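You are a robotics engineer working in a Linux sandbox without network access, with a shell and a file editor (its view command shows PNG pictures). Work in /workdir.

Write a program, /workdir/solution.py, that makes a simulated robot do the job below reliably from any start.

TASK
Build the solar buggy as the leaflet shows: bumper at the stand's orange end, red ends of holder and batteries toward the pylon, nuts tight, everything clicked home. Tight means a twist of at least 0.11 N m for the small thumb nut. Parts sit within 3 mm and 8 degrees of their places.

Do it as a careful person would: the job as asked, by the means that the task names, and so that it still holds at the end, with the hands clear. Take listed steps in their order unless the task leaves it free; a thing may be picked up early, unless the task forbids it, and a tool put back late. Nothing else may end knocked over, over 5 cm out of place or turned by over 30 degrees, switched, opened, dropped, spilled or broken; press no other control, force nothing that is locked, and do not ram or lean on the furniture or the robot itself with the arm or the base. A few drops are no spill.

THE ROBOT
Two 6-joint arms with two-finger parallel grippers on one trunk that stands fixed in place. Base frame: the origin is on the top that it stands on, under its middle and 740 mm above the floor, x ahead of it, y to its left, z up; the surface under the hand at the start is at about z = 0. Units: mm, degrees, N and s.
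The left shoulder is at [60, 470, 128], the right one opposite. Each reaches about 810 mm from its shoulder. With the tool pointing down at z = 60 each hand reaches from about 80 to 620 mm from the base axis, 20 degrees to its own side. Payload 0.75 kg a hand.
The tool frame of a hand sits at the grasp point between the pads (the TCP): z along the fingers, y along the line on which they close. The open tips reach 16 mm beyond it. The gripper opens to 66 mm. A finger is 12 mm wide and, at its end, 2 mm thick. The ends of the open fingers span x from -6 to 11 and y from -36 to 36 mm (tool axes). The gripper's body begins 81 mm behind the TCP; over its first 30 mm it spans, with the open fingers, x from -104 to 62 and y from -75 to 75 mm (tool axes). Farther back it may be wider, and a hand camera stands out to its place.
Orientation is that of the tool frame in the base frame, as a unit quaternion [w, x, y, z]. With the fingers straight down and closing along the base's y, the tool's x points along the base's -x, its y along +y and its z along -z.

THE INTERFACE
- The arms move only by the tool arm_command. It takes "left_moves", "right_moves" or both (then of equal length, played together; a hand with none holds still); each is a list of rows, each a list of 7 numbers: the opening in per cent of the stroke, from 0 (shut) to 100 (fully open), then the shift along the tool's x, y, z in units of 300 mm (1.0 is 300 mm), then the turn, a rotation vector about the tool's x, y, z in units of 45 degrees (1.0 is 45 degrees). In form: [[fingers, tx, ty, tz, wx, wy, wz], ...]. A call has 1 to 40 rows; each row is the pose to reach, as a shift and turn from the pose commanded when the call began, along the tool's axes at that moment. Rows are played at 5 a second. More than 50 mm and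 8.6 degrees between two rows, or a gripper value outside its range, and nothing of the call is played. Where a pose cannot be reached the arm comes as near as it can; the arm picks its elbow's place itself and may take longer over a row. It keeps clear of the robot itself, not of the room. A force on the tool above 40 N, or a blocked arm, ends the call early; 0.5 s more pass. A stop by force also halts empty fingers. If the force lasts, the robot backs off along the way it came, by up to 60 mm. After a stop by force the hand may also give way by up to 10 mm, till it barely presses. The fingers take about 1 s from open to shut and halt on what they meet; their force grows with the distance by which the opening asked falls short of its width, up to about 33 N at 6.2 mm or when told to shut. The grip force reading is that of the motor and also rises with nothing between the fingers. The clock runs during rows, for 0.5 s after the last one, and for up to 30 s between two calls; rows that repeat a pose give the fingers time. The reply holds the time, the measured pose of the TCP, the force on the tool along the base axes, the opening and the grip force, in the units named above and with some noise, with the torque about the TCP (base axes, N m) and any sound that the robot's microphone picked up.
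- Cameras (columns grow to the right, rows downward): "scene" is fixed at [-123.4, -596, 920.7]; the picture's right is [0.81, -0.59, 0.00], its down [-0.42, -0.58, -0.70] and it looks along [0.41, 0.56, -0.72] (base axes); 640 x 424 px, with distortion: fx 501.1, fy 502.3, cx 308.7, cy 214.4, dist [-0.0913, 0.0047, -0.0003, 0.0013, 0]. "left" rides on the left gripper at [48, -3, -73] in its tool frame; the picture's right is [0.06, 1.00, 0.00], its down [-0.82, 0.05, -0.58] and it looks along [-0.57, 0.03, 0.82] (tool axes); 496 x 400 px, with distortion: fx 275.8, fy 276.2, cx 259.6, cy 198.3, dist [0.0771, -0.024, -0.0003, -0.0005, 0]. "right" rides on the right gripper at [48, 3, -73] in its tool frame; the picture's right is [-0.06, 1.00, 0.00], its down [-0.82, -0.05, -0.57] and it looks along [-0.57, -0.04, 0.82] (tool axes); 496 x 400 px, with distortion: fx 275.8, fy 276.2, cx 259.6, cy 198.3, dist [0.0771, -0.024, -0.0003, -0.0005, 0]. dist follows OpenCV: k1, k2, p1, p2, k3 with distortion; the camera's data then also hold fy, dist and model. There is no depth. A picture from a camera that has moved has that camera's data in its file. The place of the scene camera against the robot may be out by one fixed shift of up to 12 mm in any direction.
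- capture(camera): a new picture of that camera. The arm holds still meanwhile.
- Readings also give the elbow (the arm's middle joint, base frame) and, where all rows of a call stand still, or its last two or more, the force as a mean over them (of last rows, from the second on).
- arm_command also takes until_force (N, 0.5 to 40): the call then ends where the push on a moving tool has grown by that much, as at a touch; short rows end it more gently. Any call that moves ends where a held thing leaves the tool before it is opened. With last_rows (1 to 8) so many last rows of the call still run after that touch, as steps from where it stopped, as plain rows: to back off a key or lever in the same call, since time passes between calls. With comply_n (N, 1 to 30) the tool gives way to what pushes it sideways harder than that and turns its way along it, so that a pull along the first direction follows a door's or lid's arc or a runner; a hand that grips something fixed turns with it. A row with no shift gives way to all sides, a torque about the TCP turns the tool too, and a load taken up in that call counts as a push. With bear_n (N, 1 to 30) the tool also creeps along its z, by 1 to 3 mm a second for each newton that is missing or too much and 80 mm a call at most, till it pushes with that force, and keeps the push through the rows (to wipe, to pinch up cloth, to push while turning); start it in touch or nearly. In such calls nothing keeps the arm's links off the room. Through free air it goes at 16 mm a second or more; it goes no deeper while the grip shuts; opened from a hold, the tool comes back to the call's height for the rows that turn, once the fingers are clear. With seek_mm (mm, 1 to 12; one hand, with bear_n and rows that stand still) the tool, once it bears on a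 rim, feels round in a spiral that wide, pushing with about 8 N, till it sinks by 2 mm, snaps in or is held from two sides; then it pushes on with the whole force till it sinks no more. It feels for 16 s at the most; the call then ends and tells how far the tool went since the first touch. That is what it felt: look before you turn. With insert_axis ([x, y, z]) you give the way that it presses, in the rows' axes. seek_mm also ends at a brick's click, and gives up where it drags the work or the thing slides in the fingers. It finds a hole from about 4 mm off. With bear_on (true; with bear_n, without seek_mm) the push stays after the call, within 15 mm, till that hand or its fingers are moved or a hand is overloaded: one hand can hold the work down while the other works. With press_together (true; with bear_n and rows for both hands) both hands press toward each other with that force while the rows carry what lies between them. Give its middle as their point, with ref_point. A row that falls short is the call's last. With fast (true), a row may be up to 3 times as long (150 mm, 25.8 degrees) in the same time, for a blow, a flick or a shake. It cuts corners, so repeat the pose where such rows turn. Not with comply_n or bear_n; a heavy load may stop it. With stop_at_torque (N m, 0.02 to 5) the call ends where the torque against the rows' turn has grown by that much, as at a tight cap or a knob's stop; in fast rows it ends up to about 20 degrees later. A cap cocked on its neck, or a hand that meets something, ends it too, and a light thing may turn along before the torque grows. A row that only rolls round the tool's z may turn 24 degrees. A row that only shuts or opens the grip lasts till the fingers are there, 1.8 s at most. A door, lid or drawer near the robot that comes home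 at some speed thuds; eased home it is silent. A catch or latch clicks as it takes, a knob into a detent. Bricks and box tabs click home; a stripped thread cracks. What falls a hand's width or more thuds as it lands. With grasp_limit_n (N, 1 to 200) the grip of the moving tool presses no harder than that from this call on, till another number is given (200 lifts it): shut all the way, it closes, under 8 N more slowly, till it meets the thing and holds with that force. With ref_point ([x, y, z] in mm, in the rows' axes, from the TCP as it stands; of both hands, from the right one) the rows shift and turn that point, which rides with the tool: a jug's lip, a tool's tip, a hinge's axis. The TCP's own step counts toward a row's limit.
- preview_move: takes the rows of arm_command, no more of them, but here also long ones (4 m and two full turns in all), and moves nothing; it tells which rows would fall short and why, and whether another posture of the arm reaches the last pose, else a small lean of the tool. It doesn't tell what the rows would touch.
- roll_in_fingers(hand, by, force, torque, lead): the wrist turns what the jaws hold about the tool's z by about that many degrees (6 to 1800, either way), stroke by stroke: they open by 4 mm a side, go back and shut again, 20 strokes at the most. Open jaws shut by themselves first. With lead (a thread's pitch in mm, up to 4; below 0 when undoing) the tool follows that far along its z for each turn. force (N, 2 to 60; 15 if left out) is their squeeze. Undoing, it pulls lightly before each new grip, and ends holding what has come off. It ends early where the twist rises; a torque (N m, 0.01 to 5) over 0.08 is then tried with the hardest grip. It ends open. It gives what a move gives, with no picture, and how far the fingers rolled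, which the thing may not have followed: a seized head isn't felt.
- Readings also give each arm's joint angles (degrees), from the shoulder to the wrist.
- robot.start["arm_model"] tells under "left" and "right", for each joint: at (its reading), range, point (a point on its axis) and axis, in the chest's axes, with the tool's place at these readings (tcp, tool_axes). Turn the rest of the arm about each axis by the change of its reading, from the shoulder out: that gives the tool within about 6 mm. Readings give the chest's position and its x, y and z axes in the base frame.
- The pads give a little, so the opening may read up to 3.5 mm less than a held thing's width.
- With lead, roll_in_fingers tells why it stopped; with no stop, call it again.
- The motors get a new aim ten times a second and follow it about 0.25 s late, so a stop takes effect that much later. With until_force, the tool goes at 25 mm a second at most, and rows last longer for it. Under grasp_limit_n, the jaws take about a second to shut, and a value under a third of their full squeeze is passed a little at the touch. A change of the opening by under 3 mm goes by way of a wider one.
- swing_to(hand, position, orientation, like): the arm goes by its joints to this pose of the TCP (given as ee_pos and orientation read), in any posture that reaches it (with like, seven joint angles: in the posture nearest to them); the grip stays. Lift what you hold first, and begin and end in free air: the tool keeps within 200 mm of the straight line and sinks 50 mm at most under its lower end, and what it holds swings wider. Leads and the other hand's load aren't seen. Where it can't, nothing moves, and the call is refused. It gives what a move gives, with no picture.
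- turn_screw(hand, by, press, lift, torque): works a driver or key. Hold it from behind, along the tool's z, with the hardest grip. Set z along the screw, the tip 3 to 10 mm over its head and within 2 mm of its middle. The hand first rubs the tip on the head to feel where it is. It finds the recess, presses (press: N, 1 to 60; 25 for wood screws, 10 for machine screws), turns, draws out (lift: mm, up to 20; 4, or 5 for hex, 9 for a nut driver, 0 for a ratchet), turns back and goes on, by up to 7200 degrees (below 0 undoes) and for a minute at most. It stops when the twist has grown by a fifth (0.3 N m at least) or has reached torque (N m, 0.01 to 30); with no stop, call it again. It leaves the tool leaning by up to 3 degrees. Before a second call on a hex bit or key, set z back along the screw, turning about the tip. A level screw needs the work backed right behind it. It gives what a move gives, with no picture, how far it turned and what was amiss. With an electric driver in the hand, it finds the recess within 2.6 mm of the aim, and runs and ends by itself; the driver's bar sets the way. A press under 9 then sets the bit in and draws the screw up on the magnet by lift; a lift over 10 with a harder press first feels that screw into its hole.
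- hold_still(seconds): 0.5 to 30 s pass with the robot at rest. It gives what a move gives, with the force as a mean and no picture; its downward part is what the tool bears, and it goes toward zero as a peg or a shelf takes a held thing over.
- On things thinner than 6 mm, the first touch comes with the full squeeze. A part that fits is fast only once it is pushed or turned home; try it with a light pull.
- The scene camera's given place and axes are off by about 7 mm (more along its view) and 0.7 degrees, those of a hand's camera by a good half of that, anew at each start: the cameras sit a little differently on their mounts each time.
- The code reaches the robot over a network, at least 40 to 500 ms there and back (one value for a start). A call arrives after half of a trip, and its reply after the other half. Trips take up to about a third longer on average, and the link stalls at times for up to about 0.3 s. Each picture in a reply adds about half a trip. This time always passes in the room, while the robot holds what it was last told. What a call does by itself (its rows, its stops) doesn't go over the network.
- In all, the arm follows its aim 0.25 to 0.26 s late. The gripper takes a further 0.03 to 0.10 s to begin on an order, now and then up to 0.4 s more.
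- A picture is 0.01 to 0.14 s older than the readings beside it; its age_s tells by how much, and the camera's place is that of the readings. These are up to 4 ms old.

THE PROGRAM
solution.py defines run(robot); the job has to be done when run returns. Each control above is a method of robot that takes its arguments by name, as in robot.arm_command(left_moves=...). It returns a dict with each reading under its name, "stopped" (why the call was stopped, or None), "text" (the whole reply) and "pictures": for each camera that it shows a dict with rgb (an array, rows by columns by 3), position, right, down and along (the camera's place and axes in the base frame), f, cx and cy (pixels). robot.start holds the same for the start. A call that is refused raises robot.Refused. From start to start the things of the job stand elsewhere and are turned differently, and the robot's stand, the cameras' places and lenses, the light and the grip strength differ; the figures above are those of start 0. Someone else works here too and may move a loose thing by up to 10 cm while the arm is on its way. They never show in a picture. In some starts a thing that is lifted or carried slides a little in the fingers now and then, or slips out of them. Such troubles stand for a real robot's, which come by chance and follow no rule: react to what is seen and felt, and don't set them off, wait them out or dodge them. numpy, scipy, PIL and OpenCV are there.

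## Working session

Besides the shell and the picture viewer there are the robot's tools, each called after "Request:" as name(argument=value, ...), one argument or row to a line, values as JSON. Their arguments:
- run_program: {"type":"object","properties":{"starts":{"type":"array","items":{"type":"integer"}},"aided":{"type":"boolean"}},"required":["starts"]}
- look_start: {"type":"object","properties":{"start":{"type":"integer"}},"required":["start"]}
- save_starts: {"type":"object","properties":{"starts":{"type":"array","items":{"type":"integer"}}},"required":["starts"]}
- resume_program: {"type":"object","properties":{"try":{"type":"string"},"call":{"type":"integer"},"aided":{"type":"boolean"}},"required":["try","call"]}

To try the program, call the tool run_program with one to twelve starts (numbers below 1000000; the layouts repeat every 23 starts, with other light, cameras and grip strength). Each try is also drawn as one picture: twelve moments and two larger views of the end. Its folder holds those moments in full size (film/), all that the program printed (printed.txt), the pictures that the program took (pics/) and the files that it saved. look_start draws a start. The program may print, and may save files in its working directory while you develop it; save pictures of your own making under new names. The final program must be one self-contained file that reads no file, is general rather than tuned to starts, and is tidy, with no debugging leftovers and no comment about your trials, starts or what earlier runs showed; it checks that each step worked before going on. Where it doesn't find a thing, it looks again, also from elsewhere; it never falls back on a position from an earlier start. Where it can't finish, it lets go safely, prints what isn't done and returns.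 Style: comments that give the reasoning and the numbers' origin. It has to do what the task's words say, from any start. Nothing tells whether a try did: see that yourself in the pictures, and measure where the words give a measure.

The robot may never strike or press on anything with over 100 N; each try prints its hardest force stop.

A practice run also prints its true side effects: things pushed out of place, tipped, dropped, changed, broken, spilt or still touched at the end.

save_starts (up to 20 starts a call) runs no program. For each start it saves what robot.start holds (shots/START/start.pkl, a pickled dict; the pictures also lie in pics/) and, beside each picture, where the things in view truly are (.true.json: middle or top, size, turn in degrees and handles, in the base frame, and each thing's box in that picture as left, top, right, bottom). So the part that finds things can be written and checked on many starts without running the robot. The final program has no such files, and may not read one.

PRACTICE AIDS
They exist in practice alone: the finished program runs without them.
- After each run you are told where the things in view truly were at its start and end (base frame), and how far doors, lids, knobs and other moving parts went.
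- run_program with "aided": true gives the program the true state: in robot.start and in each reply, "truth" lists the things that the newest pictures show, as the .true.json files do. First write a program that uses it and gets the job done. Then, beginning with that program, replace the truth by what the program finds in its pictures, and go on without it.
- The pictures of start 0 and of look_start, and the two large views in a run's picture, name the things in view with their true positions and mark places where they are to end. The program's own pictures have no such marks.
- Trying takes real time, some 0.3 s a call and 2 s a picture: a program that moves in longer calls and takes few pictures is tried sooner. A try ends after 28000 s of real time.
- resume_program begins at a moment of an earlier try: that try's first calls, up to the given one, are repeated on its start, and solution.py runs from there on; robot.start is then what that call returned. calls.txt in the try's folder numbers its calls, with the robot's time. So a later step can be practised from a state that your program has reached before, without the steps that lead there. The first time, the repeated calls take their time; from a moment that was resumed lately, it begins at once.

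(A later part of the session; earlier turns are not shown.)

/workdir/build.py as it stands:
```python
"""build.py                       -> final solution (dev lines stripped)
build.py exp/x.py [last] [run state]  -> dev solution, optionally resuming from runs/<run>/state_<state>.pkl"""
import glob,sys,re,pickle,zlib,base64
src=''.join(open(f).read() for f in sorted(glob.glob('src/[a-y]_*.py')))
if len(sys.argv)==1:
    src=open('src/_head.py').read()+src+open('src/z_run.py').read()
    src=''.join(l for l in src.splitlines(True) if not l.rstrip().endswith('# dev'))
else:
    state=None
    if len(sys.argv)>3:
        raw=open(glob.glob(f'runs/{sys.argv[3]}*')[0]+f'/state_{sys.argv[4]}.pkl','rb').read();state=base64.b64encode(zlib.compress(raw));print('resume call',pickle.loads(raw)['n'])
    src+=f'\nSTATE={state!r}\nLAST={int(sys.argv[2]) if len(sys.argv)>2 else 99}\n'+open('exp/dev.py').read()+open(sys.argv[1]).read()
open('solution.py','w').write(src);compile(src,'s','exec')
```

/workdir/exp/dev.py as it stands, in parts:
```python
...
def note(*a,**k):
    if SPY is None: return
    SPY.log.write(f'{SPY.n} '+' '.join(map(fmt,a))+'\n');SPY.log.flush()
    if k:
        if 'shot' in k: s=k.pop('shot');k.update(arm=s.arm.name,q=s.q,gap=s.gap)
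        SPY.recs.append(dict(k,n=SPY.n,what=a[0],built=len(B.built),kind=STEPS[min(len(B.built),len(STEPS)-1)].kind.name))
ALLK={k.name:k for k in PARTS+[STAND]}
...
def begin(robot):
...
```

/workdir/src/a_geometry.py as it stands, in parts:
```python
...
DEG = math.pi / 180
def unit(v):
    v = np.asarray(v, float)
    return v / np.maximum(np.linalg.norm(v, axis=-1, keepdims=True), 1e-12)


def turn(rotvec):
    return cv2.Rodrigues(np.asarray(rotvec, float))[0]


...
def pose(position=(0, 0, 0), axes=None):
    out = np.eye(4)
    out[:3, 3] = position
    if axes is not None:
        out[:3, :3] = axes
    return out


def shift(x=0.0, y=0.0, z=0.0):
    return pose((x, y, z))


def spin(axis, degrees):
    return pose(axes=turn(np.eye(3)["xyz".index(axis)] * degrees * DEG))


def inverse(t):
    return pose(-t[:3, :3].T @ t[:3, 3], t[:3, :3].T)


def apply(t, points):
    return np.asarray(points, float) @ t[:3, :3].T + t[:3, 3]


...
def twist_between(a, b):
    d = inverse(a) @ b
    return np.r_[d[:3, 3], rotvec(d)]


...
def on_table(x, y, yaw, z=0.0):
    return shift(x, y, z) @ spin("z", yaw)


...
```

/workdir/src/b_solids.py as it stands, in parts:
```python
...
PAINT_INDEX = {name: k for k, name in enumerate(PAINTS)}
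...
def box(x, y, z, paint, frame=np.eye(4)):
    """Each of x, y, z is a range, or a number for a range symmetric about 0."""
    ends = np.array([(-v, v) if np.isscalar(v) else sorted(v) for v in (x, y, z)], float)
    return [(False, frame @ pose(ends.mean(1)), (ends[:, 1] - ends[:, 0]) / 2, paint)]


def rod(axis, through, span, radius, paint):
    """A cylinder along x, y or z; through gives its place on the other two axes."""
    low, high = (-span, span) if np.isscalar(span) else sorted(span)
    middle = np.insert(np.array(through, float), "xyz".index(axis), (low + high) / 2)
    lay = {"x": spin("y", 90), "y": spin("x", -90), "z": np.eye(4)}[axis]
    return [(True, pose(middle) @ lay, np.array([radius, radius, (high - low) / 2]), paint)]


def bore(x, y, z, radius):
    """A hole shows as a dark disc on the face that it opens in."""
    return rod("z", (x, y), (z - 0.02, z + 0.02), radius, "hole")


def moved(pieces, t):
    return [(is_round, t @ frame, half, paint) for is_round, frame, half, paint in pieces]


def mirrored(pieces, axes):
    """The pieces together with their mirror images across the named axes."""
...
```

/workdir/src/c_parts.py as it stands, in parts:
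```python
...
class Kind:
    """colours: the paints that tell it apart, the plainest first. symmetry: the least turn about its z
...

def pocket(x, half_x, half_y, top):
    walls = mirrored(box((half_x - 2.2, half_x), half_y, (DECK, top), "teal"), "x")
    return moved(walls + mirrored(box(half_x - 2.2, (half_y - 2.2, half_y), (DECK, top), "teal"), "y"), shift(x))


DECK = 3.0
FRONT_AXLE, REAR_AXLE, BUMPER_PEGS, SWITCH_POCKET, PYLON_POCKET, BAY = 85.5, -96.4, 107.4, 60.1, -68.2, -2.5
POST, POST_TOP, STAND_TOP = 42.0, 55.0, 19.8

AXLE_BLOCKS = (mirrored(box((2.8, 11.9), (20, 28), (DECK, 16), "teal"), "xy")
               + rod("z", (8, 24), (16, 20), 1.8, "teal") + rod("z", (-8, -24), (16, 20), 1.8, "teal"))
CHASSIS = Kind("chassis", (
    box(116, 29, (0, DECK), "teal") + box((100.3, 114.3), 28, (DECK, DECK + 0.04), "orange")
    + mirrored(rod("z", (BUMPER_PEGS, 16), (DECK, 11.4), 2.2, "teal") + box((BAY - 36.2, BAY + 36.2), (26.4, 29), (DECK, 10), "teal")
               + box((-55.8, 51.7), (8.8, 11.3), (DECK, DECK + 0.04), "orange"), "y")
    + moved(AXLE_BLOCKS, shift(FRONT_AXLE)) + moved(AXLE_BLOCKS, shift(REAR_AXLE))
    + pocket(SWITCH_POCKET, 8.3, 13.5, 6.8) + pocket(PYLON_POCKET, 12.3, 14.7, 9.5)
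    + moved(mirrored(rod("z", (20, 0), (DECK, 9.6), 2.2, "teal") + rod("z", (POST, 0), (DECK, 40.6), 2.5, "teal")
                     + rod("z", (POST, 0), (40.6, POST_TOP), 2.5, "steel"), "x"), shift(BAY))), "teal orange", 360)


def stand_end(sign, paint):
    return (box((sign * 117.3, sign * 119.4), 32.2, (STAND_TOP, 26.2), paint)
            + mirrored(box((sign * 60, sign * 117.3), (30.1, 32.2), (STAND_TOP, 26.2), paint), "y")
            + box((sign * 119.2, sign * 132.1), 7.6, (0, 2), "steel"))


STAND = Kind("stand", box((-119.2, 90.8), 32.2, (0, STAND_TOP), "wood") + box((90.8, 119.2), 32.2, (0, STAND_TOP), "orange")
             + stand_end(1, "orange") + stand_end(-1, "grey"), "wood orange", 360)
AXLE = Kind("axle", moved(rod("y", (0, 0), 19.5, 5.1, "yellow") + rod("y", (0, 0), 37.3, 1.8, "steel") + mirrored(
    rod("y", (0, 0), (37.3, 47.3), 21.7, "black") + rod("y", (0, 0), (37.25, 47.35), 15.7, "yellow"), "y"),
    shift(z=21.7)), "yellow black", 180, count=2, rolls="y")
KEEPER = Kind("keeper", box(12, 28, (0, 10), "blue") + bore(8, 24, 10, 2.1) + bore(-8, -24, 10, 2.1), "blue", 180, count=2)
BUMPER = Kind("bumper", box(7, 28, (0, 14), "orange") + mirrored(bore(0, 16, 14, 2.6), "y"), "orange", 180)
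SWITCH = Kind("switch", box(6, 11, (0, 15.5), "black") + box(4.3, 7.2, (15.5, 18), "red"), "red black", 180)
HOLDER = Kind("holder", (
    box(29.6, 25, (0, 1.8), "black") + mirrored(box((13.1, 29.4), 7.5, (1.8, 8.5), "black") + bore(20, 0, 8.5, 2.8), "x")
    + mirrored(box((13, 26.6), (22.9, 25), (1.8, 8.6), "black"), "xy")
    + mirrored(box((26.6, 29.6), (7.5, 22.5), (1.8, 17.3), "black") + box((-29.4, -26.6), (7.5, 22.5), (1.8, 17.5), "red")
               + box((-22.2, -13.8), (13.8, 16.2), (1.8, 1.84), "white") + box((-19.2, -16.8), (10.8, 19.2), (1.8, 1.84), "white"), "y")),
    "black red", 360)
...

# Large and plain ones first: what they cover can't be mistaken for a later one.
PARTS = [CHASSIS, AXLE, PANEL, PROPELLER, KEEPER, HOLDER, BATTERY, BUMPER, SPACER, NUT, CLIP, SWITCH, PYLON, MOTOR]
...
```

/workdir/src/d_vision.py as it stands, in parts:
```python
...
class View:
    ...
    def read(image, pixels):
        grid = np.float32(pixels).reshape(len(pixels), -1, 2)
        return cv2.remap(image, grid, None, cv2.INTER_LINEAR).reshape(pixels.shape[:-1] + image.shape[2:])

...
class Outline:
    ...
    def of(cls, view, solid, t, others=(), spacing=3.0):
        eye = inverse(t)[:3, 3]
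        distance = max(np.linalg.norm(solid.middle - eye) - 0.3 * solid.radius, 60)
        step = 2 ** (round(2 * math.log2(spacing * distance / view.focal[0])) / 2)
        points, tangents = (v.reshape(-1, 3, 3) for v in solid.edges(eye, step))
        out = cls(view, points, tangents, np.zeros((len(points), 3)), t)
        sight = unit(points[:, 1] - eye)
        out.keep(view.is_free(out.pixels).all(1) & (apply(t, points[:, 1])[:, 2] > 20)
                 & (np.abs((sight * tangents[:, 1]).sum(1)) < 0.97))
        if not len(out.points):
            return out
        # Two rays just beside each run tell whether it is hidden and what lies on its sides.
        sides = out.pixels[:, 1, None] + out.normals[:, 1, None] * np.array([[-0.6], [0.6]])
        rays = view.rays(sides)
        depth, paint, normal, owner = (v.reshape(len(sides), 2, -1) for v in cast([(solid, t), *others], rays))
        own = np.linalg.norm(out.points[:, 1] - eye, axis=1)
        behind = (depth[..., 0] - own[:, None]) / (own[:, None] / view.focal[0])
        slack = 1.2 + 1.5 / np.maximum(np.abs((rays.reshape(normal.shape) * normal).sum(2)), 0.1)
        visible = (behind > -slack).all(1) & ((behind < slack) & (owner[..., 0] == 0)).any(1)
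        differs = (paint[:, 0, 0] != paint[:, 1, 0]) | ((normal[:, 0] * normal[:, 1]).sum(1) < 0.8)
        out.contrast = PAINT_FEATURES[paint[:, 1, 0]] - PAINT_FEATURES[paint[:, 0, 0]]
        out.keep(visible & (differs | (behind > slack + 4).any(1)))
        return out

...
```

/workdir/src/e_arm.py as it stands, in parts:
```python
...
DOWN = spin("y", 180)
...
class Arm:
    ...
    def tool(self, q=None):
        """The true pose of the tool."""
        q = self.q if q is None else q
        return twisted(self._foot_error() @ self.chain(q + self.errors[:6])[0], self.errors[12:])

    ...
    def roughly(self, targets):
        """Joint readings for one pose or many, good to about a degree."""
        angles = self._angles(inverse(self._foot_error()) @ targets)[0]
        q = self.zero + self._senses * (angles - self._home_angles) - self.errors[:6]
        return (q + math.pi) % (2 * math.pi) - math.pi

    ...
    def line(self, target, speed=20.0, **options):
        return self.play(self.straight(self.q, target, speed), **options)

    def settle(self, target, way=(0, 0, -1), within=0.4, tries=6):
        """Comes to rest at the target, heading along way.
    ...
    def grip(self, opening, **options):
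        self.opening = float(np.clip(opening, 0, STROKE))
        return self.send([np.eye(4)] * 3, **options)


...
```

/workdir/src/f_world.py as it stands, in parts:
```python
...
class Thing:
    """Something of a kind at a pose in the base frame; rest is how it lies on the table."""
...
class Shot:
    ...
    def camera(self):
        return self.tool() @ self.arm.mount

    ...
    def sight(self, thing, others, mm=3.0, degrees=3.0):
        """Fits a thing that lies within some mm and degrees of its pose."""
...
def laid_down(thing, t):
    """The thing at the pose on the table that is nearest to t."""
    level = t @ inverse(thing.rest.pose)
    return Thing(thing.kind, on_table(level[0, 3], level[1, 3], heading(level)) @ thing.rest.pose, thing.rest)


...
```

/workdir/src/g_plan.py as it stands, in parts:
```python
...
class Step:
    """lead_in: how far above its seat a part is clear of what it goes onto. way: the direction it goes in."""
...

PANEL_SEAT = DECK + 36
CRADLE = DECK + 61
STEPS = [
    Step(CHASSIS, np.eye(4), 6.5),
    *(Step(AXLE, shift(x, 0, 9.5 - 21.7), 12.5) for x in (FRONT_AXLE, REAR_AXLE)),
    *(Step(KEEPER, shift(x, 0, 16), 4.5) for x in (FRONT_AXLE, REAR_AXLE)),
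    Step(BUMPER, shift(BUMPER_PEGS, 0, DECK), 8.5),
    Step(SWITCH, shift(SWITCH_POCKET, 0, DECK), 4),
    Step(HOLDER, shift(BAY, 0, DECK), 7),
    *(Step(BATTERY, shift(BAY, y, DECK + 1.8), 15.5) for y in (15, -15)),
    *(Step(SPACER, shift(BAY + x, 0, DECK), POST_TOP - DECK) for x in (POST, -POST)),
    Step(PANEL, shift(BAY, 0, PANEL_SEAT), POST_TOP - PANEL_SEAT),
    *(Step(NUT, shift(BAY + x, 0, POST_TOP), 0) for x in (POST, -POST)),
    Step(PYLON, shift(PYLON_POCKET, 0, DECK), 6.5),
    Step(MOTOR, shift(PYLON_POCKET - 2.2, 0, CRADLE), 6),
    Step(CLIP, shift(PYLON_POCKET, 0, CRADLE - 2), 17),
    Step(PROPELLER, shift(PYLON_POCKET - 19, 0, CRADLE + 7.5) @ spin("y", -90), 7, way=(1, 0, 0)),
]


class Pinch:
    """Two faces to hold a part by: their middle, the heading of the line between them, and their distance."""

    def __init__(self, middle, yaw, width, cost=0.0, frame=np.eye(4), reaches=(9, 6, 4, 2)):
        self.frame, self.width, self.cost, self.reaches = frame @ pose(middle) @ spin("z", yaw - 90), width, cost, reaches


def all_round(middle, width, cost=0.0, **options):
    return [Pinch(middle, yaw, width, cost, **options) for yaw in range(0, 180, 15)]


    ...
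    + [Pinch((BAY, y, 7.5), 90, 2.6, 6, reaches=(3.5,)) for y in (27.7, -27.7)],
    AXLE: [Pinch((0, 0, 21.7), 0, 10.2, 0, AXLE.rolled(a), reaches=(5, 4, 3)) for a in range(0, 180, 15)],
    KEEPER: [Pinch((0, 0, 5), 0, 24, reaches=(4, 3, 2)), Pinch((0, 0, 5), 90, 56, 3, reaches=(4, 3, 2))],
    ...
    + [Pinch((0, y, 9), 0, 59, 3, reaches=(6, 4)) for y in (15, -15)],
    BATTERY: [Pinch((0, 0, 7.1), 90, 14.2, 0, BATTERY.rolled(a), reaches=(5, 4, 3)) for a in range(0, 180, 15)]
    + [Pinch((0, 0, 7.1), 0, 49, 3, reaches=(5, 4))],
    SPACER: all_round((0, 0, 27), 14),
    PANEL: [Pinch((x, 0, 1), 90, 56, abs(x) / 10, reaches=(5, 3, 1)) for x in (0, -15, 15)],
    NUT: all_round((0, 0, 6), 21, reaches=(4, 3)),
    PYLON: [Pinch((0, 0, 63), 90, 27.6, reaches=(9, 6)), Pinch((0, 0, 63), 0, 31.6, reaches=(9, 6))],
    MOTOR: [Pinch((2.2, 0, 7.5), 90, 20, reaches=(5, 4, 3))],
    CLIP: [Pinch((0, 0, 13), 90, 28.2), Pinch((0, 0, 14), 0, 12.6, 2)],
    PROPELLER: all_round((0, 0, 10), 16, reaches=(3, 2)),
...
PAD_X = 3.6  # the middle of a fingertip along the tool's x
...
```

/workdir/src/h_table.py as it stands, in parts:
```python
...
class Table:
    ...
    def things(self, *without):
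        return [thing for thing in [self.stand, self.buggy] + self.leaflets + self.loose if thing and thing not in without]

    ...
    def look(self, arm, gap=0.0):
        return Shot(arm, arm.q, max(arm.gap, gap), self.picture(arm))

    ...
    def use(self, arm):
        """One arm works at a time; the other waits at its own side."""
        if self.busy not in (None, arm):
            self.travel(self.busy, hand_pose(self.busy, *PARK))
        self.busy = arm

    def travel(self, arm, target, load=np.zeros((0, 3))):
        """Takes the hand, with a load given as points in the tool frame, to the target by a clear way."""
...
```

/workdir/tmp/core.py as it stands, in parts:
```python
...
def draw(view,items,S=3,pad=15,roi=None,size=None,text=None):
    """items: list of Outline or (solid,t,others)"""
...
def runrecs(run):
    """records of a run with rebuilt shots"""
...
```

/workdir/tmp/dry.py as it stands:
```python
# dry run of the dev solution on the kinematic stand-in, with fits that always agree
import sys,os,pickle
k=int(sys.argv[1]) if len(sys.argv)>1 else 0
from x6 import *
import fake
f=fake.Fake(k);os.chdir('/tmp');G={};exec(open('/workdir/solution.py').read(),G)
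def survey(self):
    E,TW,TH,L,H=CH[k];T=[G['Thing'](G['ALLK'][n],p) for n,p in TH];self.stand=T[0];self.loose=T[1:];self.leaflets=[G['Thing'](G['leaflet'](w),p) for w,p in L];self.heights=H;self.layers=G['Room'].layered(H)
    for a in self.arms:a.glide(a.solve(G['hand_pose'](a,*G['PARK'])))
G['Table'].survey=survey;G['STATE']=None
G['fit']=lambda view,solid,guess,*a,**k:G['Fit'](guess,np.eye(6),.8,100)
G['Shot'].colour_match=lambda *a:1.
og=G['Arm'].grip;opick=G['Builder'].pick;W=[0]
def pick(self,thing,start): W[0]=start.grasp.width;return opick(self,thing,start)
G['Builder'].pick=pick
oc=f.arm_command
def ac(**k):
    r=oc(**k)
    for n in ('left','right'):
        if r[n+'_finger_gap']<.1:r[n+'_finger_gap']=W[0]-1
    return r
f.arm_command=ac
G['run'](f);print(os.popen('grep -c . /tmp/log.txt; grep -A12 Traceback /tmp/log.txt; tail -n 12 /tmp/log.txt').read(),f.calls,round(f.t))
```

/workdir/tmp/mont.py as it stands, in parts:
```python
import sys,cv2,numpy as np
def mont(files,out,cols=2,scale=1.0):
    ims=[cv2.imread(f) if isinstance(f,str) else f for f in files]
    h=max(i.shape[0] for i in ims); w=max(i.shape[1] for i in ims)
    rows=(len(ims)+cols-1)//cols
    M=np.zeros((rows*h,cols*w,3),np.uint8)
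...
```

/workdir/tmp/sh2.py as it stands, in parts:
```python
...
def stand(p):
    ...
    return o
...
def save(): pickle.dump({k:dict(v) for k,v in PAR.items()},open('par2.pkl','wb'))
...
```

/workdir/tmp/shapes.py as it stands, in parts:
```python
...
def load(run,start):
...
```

View /workdir/tmp/m.png

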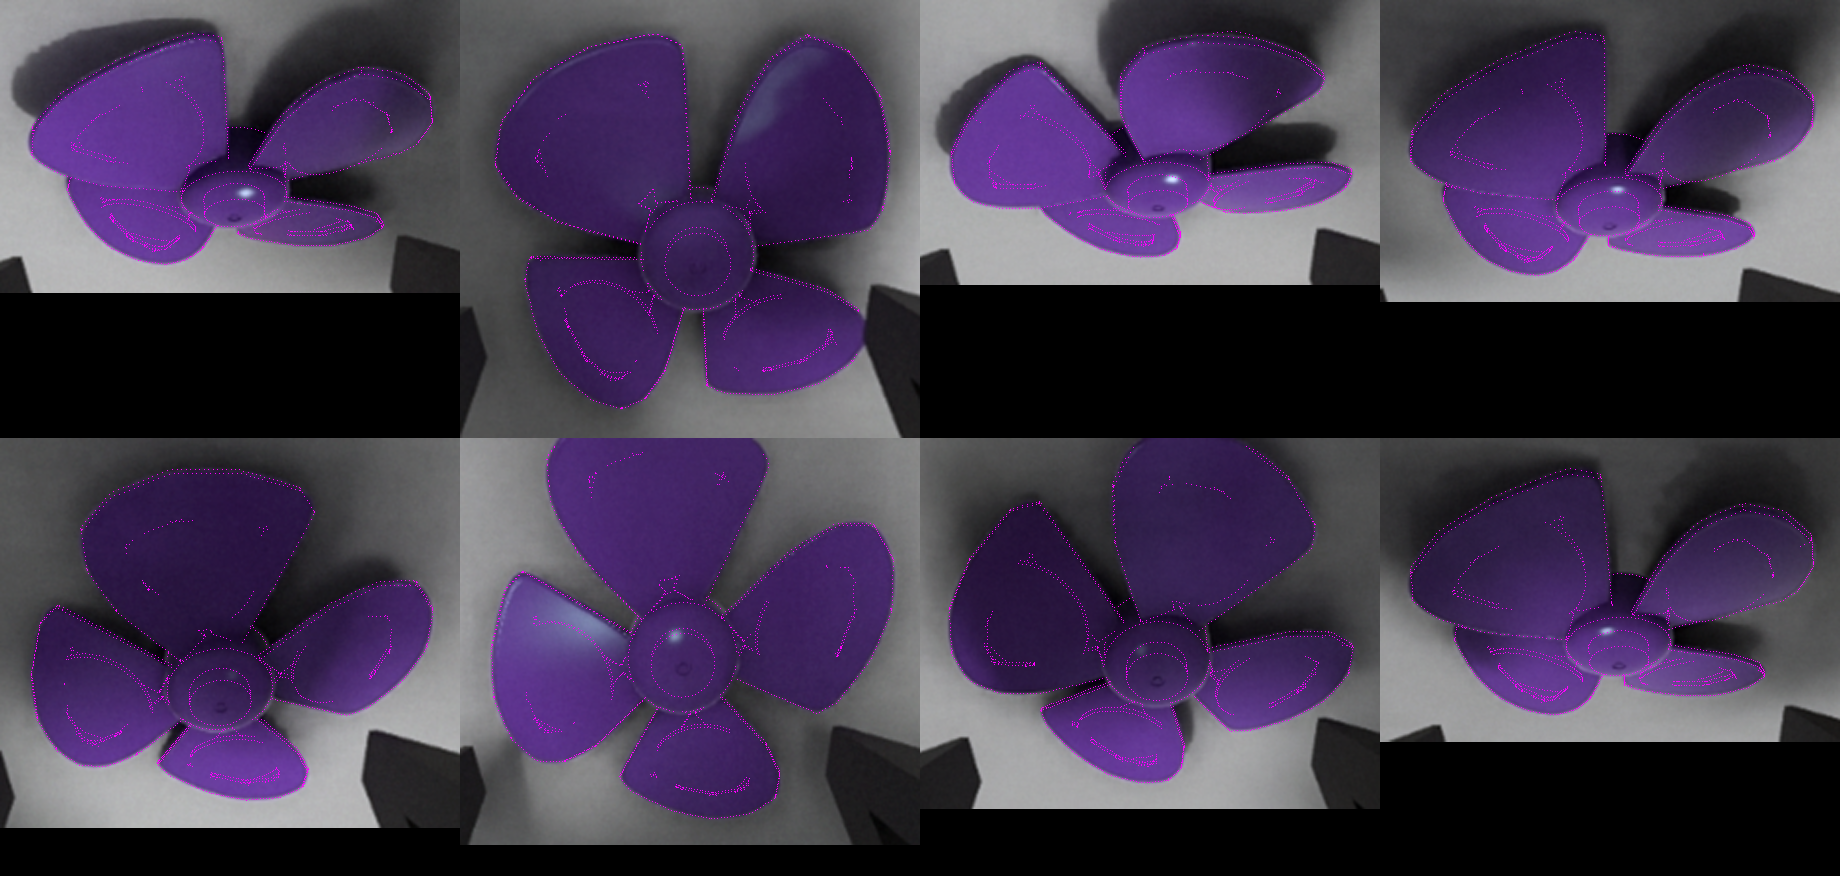

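```bash
cd /workdir && python3 - <<'EOF'
s=open('src/c_parts.py').read()
a=s.index('def pocket(');b=s.index('# Large and plain ones first')
new='''def pocket(x, half_x, half_y, top):
    """Its rim is bevelled inside, which leads a part in from about 1.5 mm off."""
    walls = [piece for thick, z in ((2.1, top - 1.4), (0.9, top))
             for piece in mirrored(box((half_x - thick, half_x), half_y, (DECK, z), "teal"), "x")
             + mirrored(box(half_x - thick, (half_y - thick, half_y), (DECK, z), "teal"), "y")]
    return moved(walls, shift(x))


DECK, BLOCK_TOP, POST_TOP, STAND_TOP = 3.9, 17.9, 55.0, 20.0
FRONT_AXLE, REAR_AXLE, BUMPER_PEGS, SWITCH_POCKET, PYLON_POCKET, BAY, POST = 85.5, -96.5, 107.4, 60.2, -68.6, -2.6, 42.0

AXLE_BLOCKS = (mirrored(box((3.2, 11.9), (20, 28), (DECK, BLOCK_TOP), "teal") + box((0, 3.2), (20, 28), (DECK, 9), "teal"), "xy")
               + rod("z", (8, 24), (BLOCK_TOP, 23.4), 1.8, "teal") + rod("z", (-8, -24), (BLOCK_TOP, 23.4), 1.8, "teal"))
CHASSIS = Kind("chassis", (
    box(116, 29, (0, DECK), "teal") + box((100.1, 114.4), 28.1, (DECK, DECK + 0.04), "orange")
    + mirrored(rod("z", (BUMPER_PEGS, 16), (DECK, 13.2), 2.3, "teal") + box((BAY - 33.7, BAY + 33.7), (26.3, 29), (DECK, 11.7), "teal")
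               + box((-56, 51.8), (8.8, 11.3), (DECK, DECK + 0.04), "orange"), "y")
    + moved(AXLE_BLOCKS, shift(FRONT_AXLE)) + moved(AXLE_BLOCKS, shift(REAR_AXLE))
    + pocket(SWITCH_POCKET, 8.5, 13.7, 9.3) + pocket(PYLON_POCKET, 12.6, 14.8, 11.7)
    + moved(mirrored(rod("z", (20, 0), (DECK, 11.3), 2.3, "teal") + rod("z", (POST, 0), (DECK, 42), 2.5, "teal")
                     + rod("z", (POST, 0), (42, POST_TOP), 2.5, "steel"), "x"), shift(BAY))), "teal orange", 360)


def stand_end(sign, paint):
    return (box((sign * 117.4, sign * 119.5), 32.5, (STAND_TOP, 25.8), paint)
            + mirrored(box((sign * 60, sign * 117.4), (30.5, 32.5), (STAND_TOP, 25.8), paint), "y")
            + box((sign * 119.5, sign * 132.4), 7.8, (0, 2), "steel"))


STAND = Kind("stand", box((-119.5, 90.4), 32.5, (0, STAND_TOP), "wood") + box((90.4, 119.5), 32.5, (0, STAND_TOP), "orange")
             + stand_end(1, "orange") + stand_end(-1, "grey"), "wood orange", 360)
WHEEL = 21.6
AXLE = Kind("axle", moved(rod("y", (0, 0), 17.9, 6, "yellow") + rod("y", (0, 0), 35.9, 1.5, "steel") + mirrored(
    rod("y", (0, 0), (35.9, 45.4), WHEEL, "black") + rod("y", (0, 0), (35.85, 45.45), 15, "yellow"), "y"),
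    shift(z=WHEEL)), "yellow black", 180, count=2, rolls="y")
KEEPER = Kind("keeper", box(12, 28, (0, 10), "blue") + bore(8, 24, 10, 2.1) + bore(-8, -24, 10, 2.1), "blue", 180, count=2)
BUMPER = Kind("bumper", box(7, 28, (0, 14), "orange") + mirrored(bore(0, 16, 14, 2.6), "y"), "orange", 180)
SWITCH = Kind("switch", box(5.9, 10.9, (0, 14.9), "black") + box(4, 7, (14.9, 17.7), "red"), "red black", 180)
HOLDER = Kind("holder", (
    box(29.4, 25, (0, 2.2), "black") + mirrored(box((13.2, 29.4), 7.5, (2.2, 9.1), "black") + bore(20, 0, 9.1, 2.9), "x")
    + mirrored(box((13.1, 29.4), (23, 25), (2.2, 9.1), "black") + box((26, 29.4), (7.5, 23), (2.2, 9.1), "black"), "xy")
    + mirrored(box((26, 29.4), (7.5, 22.6), (9.1, 17.7), "black") + box((-29.4, -26), (7.5, 22.6), (9.1, 17.7), "red")
               + box((-22.2, -13.8), (13.9, 16.3), (2.2, 2.24), "white") + box((-19.2, -16.8), (10.9, 19.3), (2.2, 2.24), "white"), "y")),
    "black red", 360)
BATTERY = Kind("battery", rod("x", (0, 7), (-15, 24.8), 7, "green") + rod("x", (0, 7), (-23.4, -15), 7, "red"),
               "green red", 360, count=2, rolls="x")
SPACER = Kind("spacer", rod("z", (0, 0), (0, 36), 7, "pink") + bore(0, 0, 36, 2.9), "pink", 0, count=2)
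PANEL = Kind("panel", (
    box(52, 27.9, (0, 3.5), "black") + mirrored(bore(POST, 0, 3.5, 3), "x") + box(33.6, 25.2, (3.5, 3.65), "cell")
    + mirrored(box((7.7, 9.3), (1, 24), (3.65, 3.7), "white") + box((24.8, 26.4), (1, 24), (3.65, 3.7), "white"), "xy")),
    "cell", 180, raised=12.0)
NUT = Kind("nut", rod("z", (0, 0), (0, 3.2), 4.5, "orange") + rod("z", (0, 0), (3.2, 13.1), 10.3, "orange") + bore(0, 0, 13.1, 2.8),
           "orange", 0, count=2)
PYLON = Kind("pylon", (
    box(9.9, 11.9, (0, 9.6), "pale") + box(6.6, 7.7, (9.6, 57.7), "pale") + box(15.8, 14, (57.7, 60.3), "white")
    + mirrored(box((6.5, 15.8), (10.7, 14), (60.3, 65.5), "white") + box((13.1, 15.8), (5.7, 10.7), (60.3, 67), "white"), "xy")),
    "white", 180)


def motor_body(span, paint):
    return box(span, 6.6, (0, 15), paint) + mirrored(rod("x", (2.4, 7.5), span, 7.5, paint), "y")


MOTOR = Kind("motor", (
    motor_body((-12.4, 7.6), "slate") + motor_body((7.6, 12.4), "black") + box((12.4, 14.8), 4.3, (2.7, 12.3), "black")
    + rod("x", (0, 7.5), (-14.3, -12.4), 3, "slate") + rod("x", (0, 7.5), (-17, -14.3), 3, "brass")
    + rod("x", (0, 7.5), (-23.9, -17), 0.95, "white") + mirrored(box((-5, 1.7), (1.7, 4.1), (15, 15.04), "hole"), "y")), "slate black", 360)
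CLIP = Kind("clip", box(5.9, 13.5, (15.5, 18.4), "yellow") + mirrored(box(5.9, (10.5, 13.5), (0, 15.5), "yellow"), "y"), "yellow", 180)


def petal(rim, middle):
    """A twisted blade: narrow strips along its rim, and a disc that fills it."""
    pieces = moved(rod("z", (0, 0), 0.5, 11, "purple"), pose(middle, turn([0.22, 0.1, 0])))
    for a, b in zip(np.array(rim), np.array(rim[1:])):
        along, normal = unit(b - a), unit(np.cross(b - a, middle - a))
        pieces += box((0, np.linalg.norm(b - a)), (0, 6.5), 0.5, "purple", pose(a, np.c_[along, np.cross(normal, along), normal]))
    return pieces


PETAL = petal([(9.7, 2, 5.5), (32.8, 5.3, 1.2), (34.1, 9.8, 2), (31.7, 20, 4.7), (27, 28.5, 6.7), (20.3, 34.3, 7.9),
               (13.6, 35.9, 8.2), (8.4, 32.6, 8.3), (4.7, 25.4, 8.4), (1.6, 10.4, 7.8)], np.array([17.5, 18, 6.2]))
PROPELLER = Kind("propeller", rod("z", (0, 0), (0, 9), 10.5, "purple") + rod("z", (0, 0), (9, 12), 6.5, "purple")
                 + [piece for k in range(4) for piece in moved(PETAL, spin("z", 90 * k))], "purple", 90)

'''
open('src/c_parts.py','w').write(s[:a]+new+s[b:])
s=open('src/d_vision.py').read()
s=s.replace('''        differs = (paint[:, 0, 0] != paint[:, 1, 0]) | ((normal[:, 0] * normal[:, 1]).sum(1) < 0.8)
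''','''        # The purple propeller is smooth: the creases between its pieces aren't real.
        creased = ((normal[:, 0] * normal[:, 1]).sum(1) < 0.8) & (paint[:, 0, 0] != PAINT_INDEX["purple"])
        differs = (paint[:, 0, 0] != paint[:, 1, 0]) | creased
''')
open('src/d_vision.py','w').write(s)
s=open('src/g_plan.py').read()
a=s.index('PANEL_SEAT = ');b=s.index('class Pinch')
s=s[:a]+'''PANEL_SEAT = DECK + 36
CRADLE = DECK + 60.3
STEPS = [
    Step(CHASSIS, np.eye(4), 6),
    *(Step(AXLE, shift(x, 0, 10.8 - WHEEL), 12.5) for x in (FRONT_AXLE, REAR_AXLE)),
    *(Step(KEEPER, shift(x, 0, BLOCK_TOP), 5.5) for x in (FRONT_AXLE, REAR_AXLE)),
    Step(BUMPER, shift(BUMPER_PEGS, 0, DECK), 9.3),
    Step(SWITCH, shift(SWITCH_POCKET, 0, DECK), 5.4),
    Step(HOLDER, shift(BAY, 0, DECK), 7.8),
    *(Step(BATTERY, shift(BAY, y, DECK + 2.2), 15.5) for y in (15.2, -15.2)),
    *(Step(SPACER, shift(BAY + x, 0, DECK), POST_TOP - DECK) for x in (POST, -POST)),
    Step(PANEL, shift(BAY, 0, PANEL_SEAT), POST_TOP - PANEL_SEAT),
    *(Step(NUT, shift(BAY + x, 0, PANEL_SEAT + 3.5), POST_TOP - PANEL_SEAT - 3.5) for x in (POST, -POST)),
    Step(PYLON, shift(PYLON_POCKET, 0, DECK), 7.8),
    Step(MOTOR, shift(PYLON_POCKET, 0, CRADLE), 6.7),
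    Step(CLIP, shift(PYLON_POCKET, 0, CRADLE), 15),
    Step(PROPELLER, shift(PYLON_POCKET - 17.5, 0, CRADLE + 7.5) @ spin("y", -90), 6.5, way=(1, 0, 0)),
]


'''+s[b:]
s=s.replace("Pinch((0, 0, 21.7), 0, 10.2, 0,","Pinch((0, 0, WHEEL), 0, 12, 0,").replace("(0, 0, 7.1), 90, 14.2","(0, 0, 7), 90, 14").replace("Pinch((0, 0, 7.1), 0, 49,","Pinch((0, 0, 7), 0, 50,")
s=s.replace("Pinch((x, 0, 1), 90, 56,","Pinch((x, 0, 1.7), 90, 56,").replace("all_round((0, 0, 6), 21, reaches=(4, 3))","all_round((0, 0, 8), 20.6, reaches=(4, 3))")
s=s.replace("Pinch((0, 0, 63), 90, 27.6,","Pinch((0, 0, 62), 90, 28,").replace("Pinch((0, 0, 63), 0, 31.6,","Pinch((0, 0, 62), 0, 31.6,").replace("Pinch((2.2, 0, 7.5), 90, 20","Pinch((0, 0, 7.5), 90, 19.8").replace("90, 28.2), Pinch((0, 0, 14), 0, 12.6, 2)","90, 27), Pinch((0, 0, 14), 0, 11.8, 2)")
open('src/g_plan.py','w').write(s)
EOF
cd tmp; cat > y7.py <<'EOF'
from core import *
b,R=runrecs('014')
# refit of run 014's looks with the new models
for r in R:
    if r['what'] in('base','seated') and r['built']>0:
        s=r['shot'];n=r['built'];base=Thing(Kind('b',[p for st in STEPS[:n] for p in moved(st.kind.pieces,st.seat)],'teal',360),b.stand.pose@shift(z=20));oth=[b.stand]
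        if r['what']=='base':
            h=[x for x in R if x['n']==r['n'] and 'held' in x][0];oth.append(Thing(ALLK[h['kind']],s.tool()@h['held']))
        f=s.sight(base,oth,1.5,0.7);c=twist_between(base.pose,s.camera()@f.pose)
        print(r['n'],r['what'],r['kind'],s.arm.name[0],round(f.quality,2),f.runs,c[:3],c[3:]/DEG)
b,R=runrecs('015');T=pickle.load(open('propT.pkl','rb'))@spin('z',-44.4)
for r in R:
    if r.get('name')=='propeller':
        s=r['shot'];f=s.sight(Thing(PROPELLER,T),[],2,3);c=twist_between(T,s.camera()@f.pose);print(round(f.quality,2),round(f.likeness,2),c[:3],c[3:]/DEG)
EOF
python3 y7.py
```

```text
70 seated axle r 0.78 1408 [ 0.59  0.52 -0.27] [ 0.12  0.19 -0.11]
89 base axle r 0.77 760 [0.3  0.21 0.13] [ 0.01  0.03 -0.07]
92 base axle r 0.71 543 [ 0.58  0.16 -0.11] [-0.1   0.1  -0.08]
97 seated axle r 0.66 1017 [ 0.57  0.57 -0.28] [-0.1   0.06  0.05]
110 base axle l 0.71 496 [-0.56  0.59 -0.29] [-0.07  0.26  0.02]
114 base axle l 0.65 384 [-0.47  0.53  0.11] [ 0.05  0.32 -0.02]
119 seated keeper l 0.64 725 [ 0.32  0.32 -0.03] [ 0.24  0.   -0.18]
152 base keeper r 0.67 749 [1.43 0.3  0.15] [ 0.08 -0.3   0.31]
157 base keeper r 0.61 563 [ 1.38 -0.44 -0.11] [-0.57  0.56 -0.27]
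160 base keeper r 0.6 559 [ 1.33 -0.87 -0.11] [-0.47  0.51  0.05]
165 seated keeper r 0.69 772 [ 0.63 -0.38 -0.52] [-0.   -0.15  0.07]
200 base keeper l 0.66 531 [-0.3  -0.8  -0.91] [-0.24  0.28  0.04]
205 base keeper l 0.66 392 [ 0.42 -0.66 -0.62] [-0.66 -0.71  0.01]
210 base keeper l 0.58 421 [ 0.2  -0.72 -0.57] [-0.13 -0.37  0.04]
213 base keeper l 0.61 429 [ 0.43 -0.64 -0.18] [ 0.77 -0.61  0.08]
218 seated bumper l 0.62 896 [ 0.39 -0.64 -0.66] [ 0.06  0.35 -0.  ]
251 base bumper r 0.62 368 [ 1.64 -0.61 -0.45] [ 0.4  -0.28  0.13]
254 base bumper r 0.55 473 [ 1.22 -0.31 -0.17] [-0.18  0.36  0.15]
259 seated switch r 0.52 396 [ 1.68 -0.84 -0.99] [-0.55 -0.33 -0.3 ]
273 base switch r 0.62 1238 [ 1.08 -0.19  0.1 ] [ 0.03  0.38 -0.5 ]
279 base switch r 0.61 992 [ 1.18 -0.23  0.44] [-0.21  0.37 -0.52]
284 seated holder r 0.68 1204 [ 0.67  0.12 -0.22] [-0.03  0.15 -0.29]
0.72 0.7 [ 0.05 -0.22  0.14] [-0.33  0.35 -0.38]
0.69 0.68 [-0.74  0.03  0.46] [-0.26  0.19 -0.02]
0.74 0.73 [ 0.22 -0.61  0.28] [-0.    0.34 -0.23]
0.76 0.74 [-0.47 -0.2  -0.07] [ 0.29  0.19 -0.28]
0.74 0.73 [-0.36 -0.05  0.08] [ 0.01  0.26 -0.06]
0.68 0.66 [-0.28  0.3   0.39] [ 0.29 -0.16  0.09]
0.69 0.68 [-0.43 -0.05  0.28] [-0.22  0.01  0.14]
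0.72 0.7 [ 0.03  0.04 -0.12] [ 0.11 -0.15  0.01]
0.73 0.71 [-0.89  0.7   0.14] [-0.45 -0.37  0.18]
0.73 0.7 [-0.63 -0.16  0.35] [-0.17  0.23  0.09]
```

```bash
cd /workdir && grep -v "joints allow" runs/014_start0/log.txt | tail -22 | cut -c1-200 | grep -v "^  "; grep -A9 -E "^#(294|295|297|298|299|300) " runs/014_start0/raw.txt | grep -E "^#|stopped|left the|ee_pos|gap|time" | cut -c1-220 | head -40; grep -B12 -A14 "left the tool" runs/014_start0/raw.txt | grep -vE "^right|chest" | cut -c1-260 | tail -28
```

```text
287 hover 0.72 0.68 206 [-0.6   0.66  0.27]
289 hover 0.62 0.57 254 [ 0.25 -0.21  0.59]
293 at grasp [-1.1   1.46 -0.05]
294 shut 14.30 15 [-0.66  1.36 -0.11]
296 in hand 0.61 209 [ 1.05  0.07 -0.2 ] [ 0.53  0.23 -1.78]
296 travel 2 0.00
300 put down [-2.33  0.68 -6.34]
301 opened [ 0.51  0.85 -0.26] 26.90
302 plan holder right True 1.98 [148.78  16.6 ] 27 27 [0. 0.] [13.9  0.  19.5]
302 travel 1 0.00
303 travel 1 0.00
305 hover 0.22 0.18 223 [2.7  3.83 1.22]
305 Traceback (most recent call last):
<run_path>.Trouble: the holder isn't where it was

#294 arm_command {} [('left_moves', 3, [0.0, 0.0, 0.0, 0.0, 0.0, 0.0, 0.0])]
time_s: 732.1
left_ee_pos: [488.2, 131.1, 18.3]
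left_finger_gap: 14.3
#295 arm_command {} [('left_moves', 8, [0.0, 0.047, -0.008, -0.218, 0.031, 0.041, -0.002])]
time_s: 734.6
left_ee_pos: [487.0, 131.0, 58.0]
left_finger_gap: 14.3
#297 arm_command {} [('left_moves', 17, [0.0, -0.472, 0.534, -0.697, -0.235, -0.145, 2.373])]
time_s: 740.0
left_ee_pos: [273.0, 230.9, 248.4]
left_finger_gap: 14.3
#298 arm_command {} [('left_moves', 22, [0.0, 0.45, -0.657, 0.623, -0.207, 0.109, 2.829])]
time_s: 745.3
left_ee_pos: [155.6, 31.0, 61.0]
left_finger_gap: 14.3
#299 arm_command {} [('left_moves', 8, [0.0, -0.021, -0.006, 0.133, 0.004, 0.003, 0.002])]
time_s: 747.7
left_ee_pos: [155.3, 26.8, 25.2]
left_finger_gap: 0.0
#300 arm_command {} [('left_moves', 7, [0.0, 0.003, 0.001, 0.023, 0.002, 0.002, -0.003])]
time_s: 750.0
left_ee_pos: [155.4, 25.8, 24.6]
left_finger_gap: 0.0
left joints allow a turn about the tool's z of: [130.0, -210.0]
stopped in row 8 (left hand): the held thing left the tool; the commanded pose is now the measured one
#300 arm_command {} [('left_moves', 7, [0.0, 0.003, 0.001, 0.023, 0.002, 0.002, -0.003])]
time_s: 750.0
left_ee_pos: [155.4, 25.8, 24.6]
left_orientation: [-0.027, 0.876, 0.475, 0.076]
left_force: [-0.7, -6.3, 9.3]
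left_mean force: [-0.89, -6.73, 9.12]
left_ft_torque: [0.23, 0.0, 0.04]
left_finger_gap: 0.0
left_grip_force: 26.1
left_joint angles: [81.0, 30.9, 0.0, 85.5, -7.6, 69.7, -39.1]
left_elbow: [91.9, 267.1, 355.0]
```

```bash
cd /workdir && cat > exp/prop.py <<'EOF'
def run(robot):
    try:
        b=begin(robot);save('x')
        t=[t for t in b.loose if t.kind is PROPELLER][0];t.pose=on_table(474.95,-415.27,-173.2-44.4);arm=b.arms[1];b.use(arm)
        for yaw,op in ((0,27),(45,27),(-3,64),(0,44)):
            arm.opening=op
            def at(z): return min((t.pose@spin('z',yaw+k)@DOWN@shift(-PAD_X,0,-16-z) for k in (0,90,180,270)),key=lambda T:abs(arm.roughly(T)[5]))
            b.travel(arm,at(60))
            for z in (60,30):
                shot=b.look(arm);f=shot.sight(t,b.things(),3,5);seen=shot.camera()@f.pose;note('seen',f.quality,(seen-t.pose)[:3,3],shot=shot,thing=seen);t.pose=pose(seen[:3,3],laid_down(t,seen).pose[:3,:3])
                arm.line(at(30 if z==60 else 18),8)
            arm.settle(at(16));zs=[]
            for z in (11,8,5,2):
                arm.line(at(z),2,touching=True);zs.append((apply(inverse(t.pose)@arm.tool(),[PAD_X,0,16]).round(1).tolist(),round(arm.force[2],1)))
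            note('yaw',yaw,'op',op,zs)
            shot=b.look(arm);note('down',shot=shot,thing=t.pose)
            arm.line(shift(z=.7)@arm.tool(),2);arm.grip(0);note('shut',arm.gap,apply(inverse(t.pose)@arm.tool(),[PAD_X,0,16]))
            was=arm.tool();arm.line(shift(z=12)@was,3);note('lifted',arm.gap,shot=b.look(arm),thing=arm.tool()@inverse(was)@t.pose)
            arm.line(was,3);arm.grip(op);arm.line(at(60),10);t.pose=laid_down(t,t.pose).pose
    except Exception:
        note(traceback.format_exc()[-900:])
    save('y')
EOF
python3 build.py exp/prop.py 0 014 1 && cd tmp && timeout 400 python3 dry.py 0 | cut -c1-200 | tail -3
```

```text
resume call 70
70 shut -1 [0.4  0.5  2.71]
72 lifted -1
 59 129
```

Request:
resume_program(
  try="014_start0",
  call=70,
)

```text
start 0: the program ran to its end; ended at 346 s after 81 calls; force stops 0; side effects: none; picture: runs/016_start0/film.png
truly, at the start (base frame, mm): buggy chassis middle [131.0, -4.0, 28.0], turned -107.0 degrees; wheel axle middle [457.0, -68.0, 22.0], turned 79.0 degrees; wheel axle middle [236.0, 334.0, 22.0], turned 5.0 degrees; panel spacer middle [381.0, -124.0, 18.0], turned -143.0 degrees; panel spacer middle [363.0, -348.0, 18.0], turned 139.0 degrees; roof panel middle [475.0, -174.0, 14.0], turned -101.0 degrees; buggy motor middle [310.0, -315.0, 8.0], turned -155.0 degrees; axle keeper middle [239.0, 150.0, 5.0], turned -107.0 degrees; axle keeper middle [463.0, 408.0, 5.0], turned -172.0 degrees; bumper middle [392.0, 253.0, 7.0], turned -142.0 degrees; twin cell holder middle [485.0, 143.0, 9.0], turned 113.0 degrees; solar battery middle [470.0, 45.0, 7.0], turned -18.0 degrees; solar battery middle [351.0, 157.0, 7.0], turned -68.0 degrees; switch block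 middle [529.0, -280.0, 9.0], turned -120.0 degrees; small thumb nut middle [261.0, -95.0, 7.0], turned -117.0 degrees; small thumb nut middle [371.0, -201.0, 7.0], turned -34.0 degrees
truly, at the end (base frame, mm): buggy chassis middle [335.0, -10.0, 48.0], turned -90.0 degrees; wheel axle middle [457.0, -68.0, 22.0], turned 79.0 degrees; wheel axle middle [236.0, 334.0, 22.0], turned 5.0 degrees; panel spacer middle [381.0, -124.0, 18.0], turned -143.0 degrees; roof panel middle [475.0, -174.0, 14.0], turned -101.0 degrees; buggy motor middle [310.0, -315.0, 8.0], turned -155.0 degrees; axle keeper middle [239.0, 150.0, 5.0], turned -107.0 degrees; axle keeper middle [463.0, 408.0, 5.0], turned -172.0 degrees; bumper middle [392.0, 253.0, 7.0], turned -142.0 degrees; twin cell holder middle [485.0, 143.0, 9.0], turned 113.0 degrees; solar battery middle [470.0, 45.0, 7.0], turned -18.0 degrees; solar battery middle [351.0, 157.0, 7.0], turned -68.0 degrees; switch block middle [529.0, -280.0, 9.0], turned -120.0 degrees; small thumb nut middle [261.0, -95.0, 7.0], turned -117.0 degrees; small thumb nut middle [371.0, -201.0, 7.0], turned -34.0 degrees; motor pylon middle [316.0, -227.0, 34.0], turned -57.0 degrees
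```

```bash
cd /workdir && cut -c1-220 runs/016*/log.txt | grep -v travel; cd tmp; python3 - <<'EOF'
from core import *
b,R=runrecs('016')
mont([draw(r['shot'].view,[(PROPELLER.solid,inverse(r['shot'].camera())@r['thing'])],roi=(100,40,420,300),S=1.4,text=r['what']) for r in R if r['what'] in('down','lifted')],'m.png',4)
EOF
```

```text
74 seen 0.77 [ 0.65 -0.17  0.47]
76 seen 0.70 [-0.1  -0.25 -0.2 ]
85 yaw 0 op 27 [([0.0, -0.9, 11.4], np.float64(2.5)), ([-0.3, -0.9, 8.7], np.float64(8.2)), ([-0.4, -1.2, 8.5], np.float64(15.1)), ([-0.9, -1.6, 8.5], np.float64(17.2))]
86 down
88    ! arm_command {} {'stopped': 'stopped in row 3 (right hand): the held thing left the tool; the commanded pose is now the measured one', 'stopped in row 3 (right hand)': 'the held thing left the tool; the commanded 
88 shut 0.00 [-2.4  -2.97 13.63]
90 lifted 0.00
95 seen 0.77 [ 4.47 -1.22  0.36]
97 seen 0.69 [ 0.01 -0.06  0.2 ]
104 yaw 45 op 27 [([0.3, -1.6, 11.6], np.float64(2.8)), ([-0.4, -1.3, 8.9], np.float64(2.7)), ([-1.2, -1.8, 8.2], np.float64(6.9)), ([-1.7, -2.2, 7.9], np.float64(16.0))]
105 down
107 shut 20.60 [-2.38 -2.39  7.85]
109 lifted 20.60
114 seen 0.77 [ 0.17 -0.11  0.39]
116 seen 0.71 [-0.29  0.24  0.14]
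122 yaw -3 op 64 [([0.0, -0.6, 12.3], np.float64(3.2)), ([0.1, -0.6, 9.2], np.float64(3.4)), ([1.0, -0.0, 6.3], np.float64(2.2)), ([1.2, 0.4, 2.2], np.float64(1.8))]
123 down
125 shut 58.10 [3.32 0.73 0.97]
127 lifted 58.00
132 seen 0.05 [-1.47  2.63  1.  ]
134 seen 0.08 [2.55 2.36 1.75]
143 yaw 0 op 44 [([0.6, -1.5, 10.2], np.float64(-0.8)), ([0.9, -1.3, 8.3], np.float64(2.6)), ([1.6, -0.7, 5.5], np.float64(5.0)), ([1.2, -1.1, 5.3], np.float64(11.9))]
144 down
146 shut 0.00 [ 1.11 -0.79  5.74]
148 lifted 0.00
```

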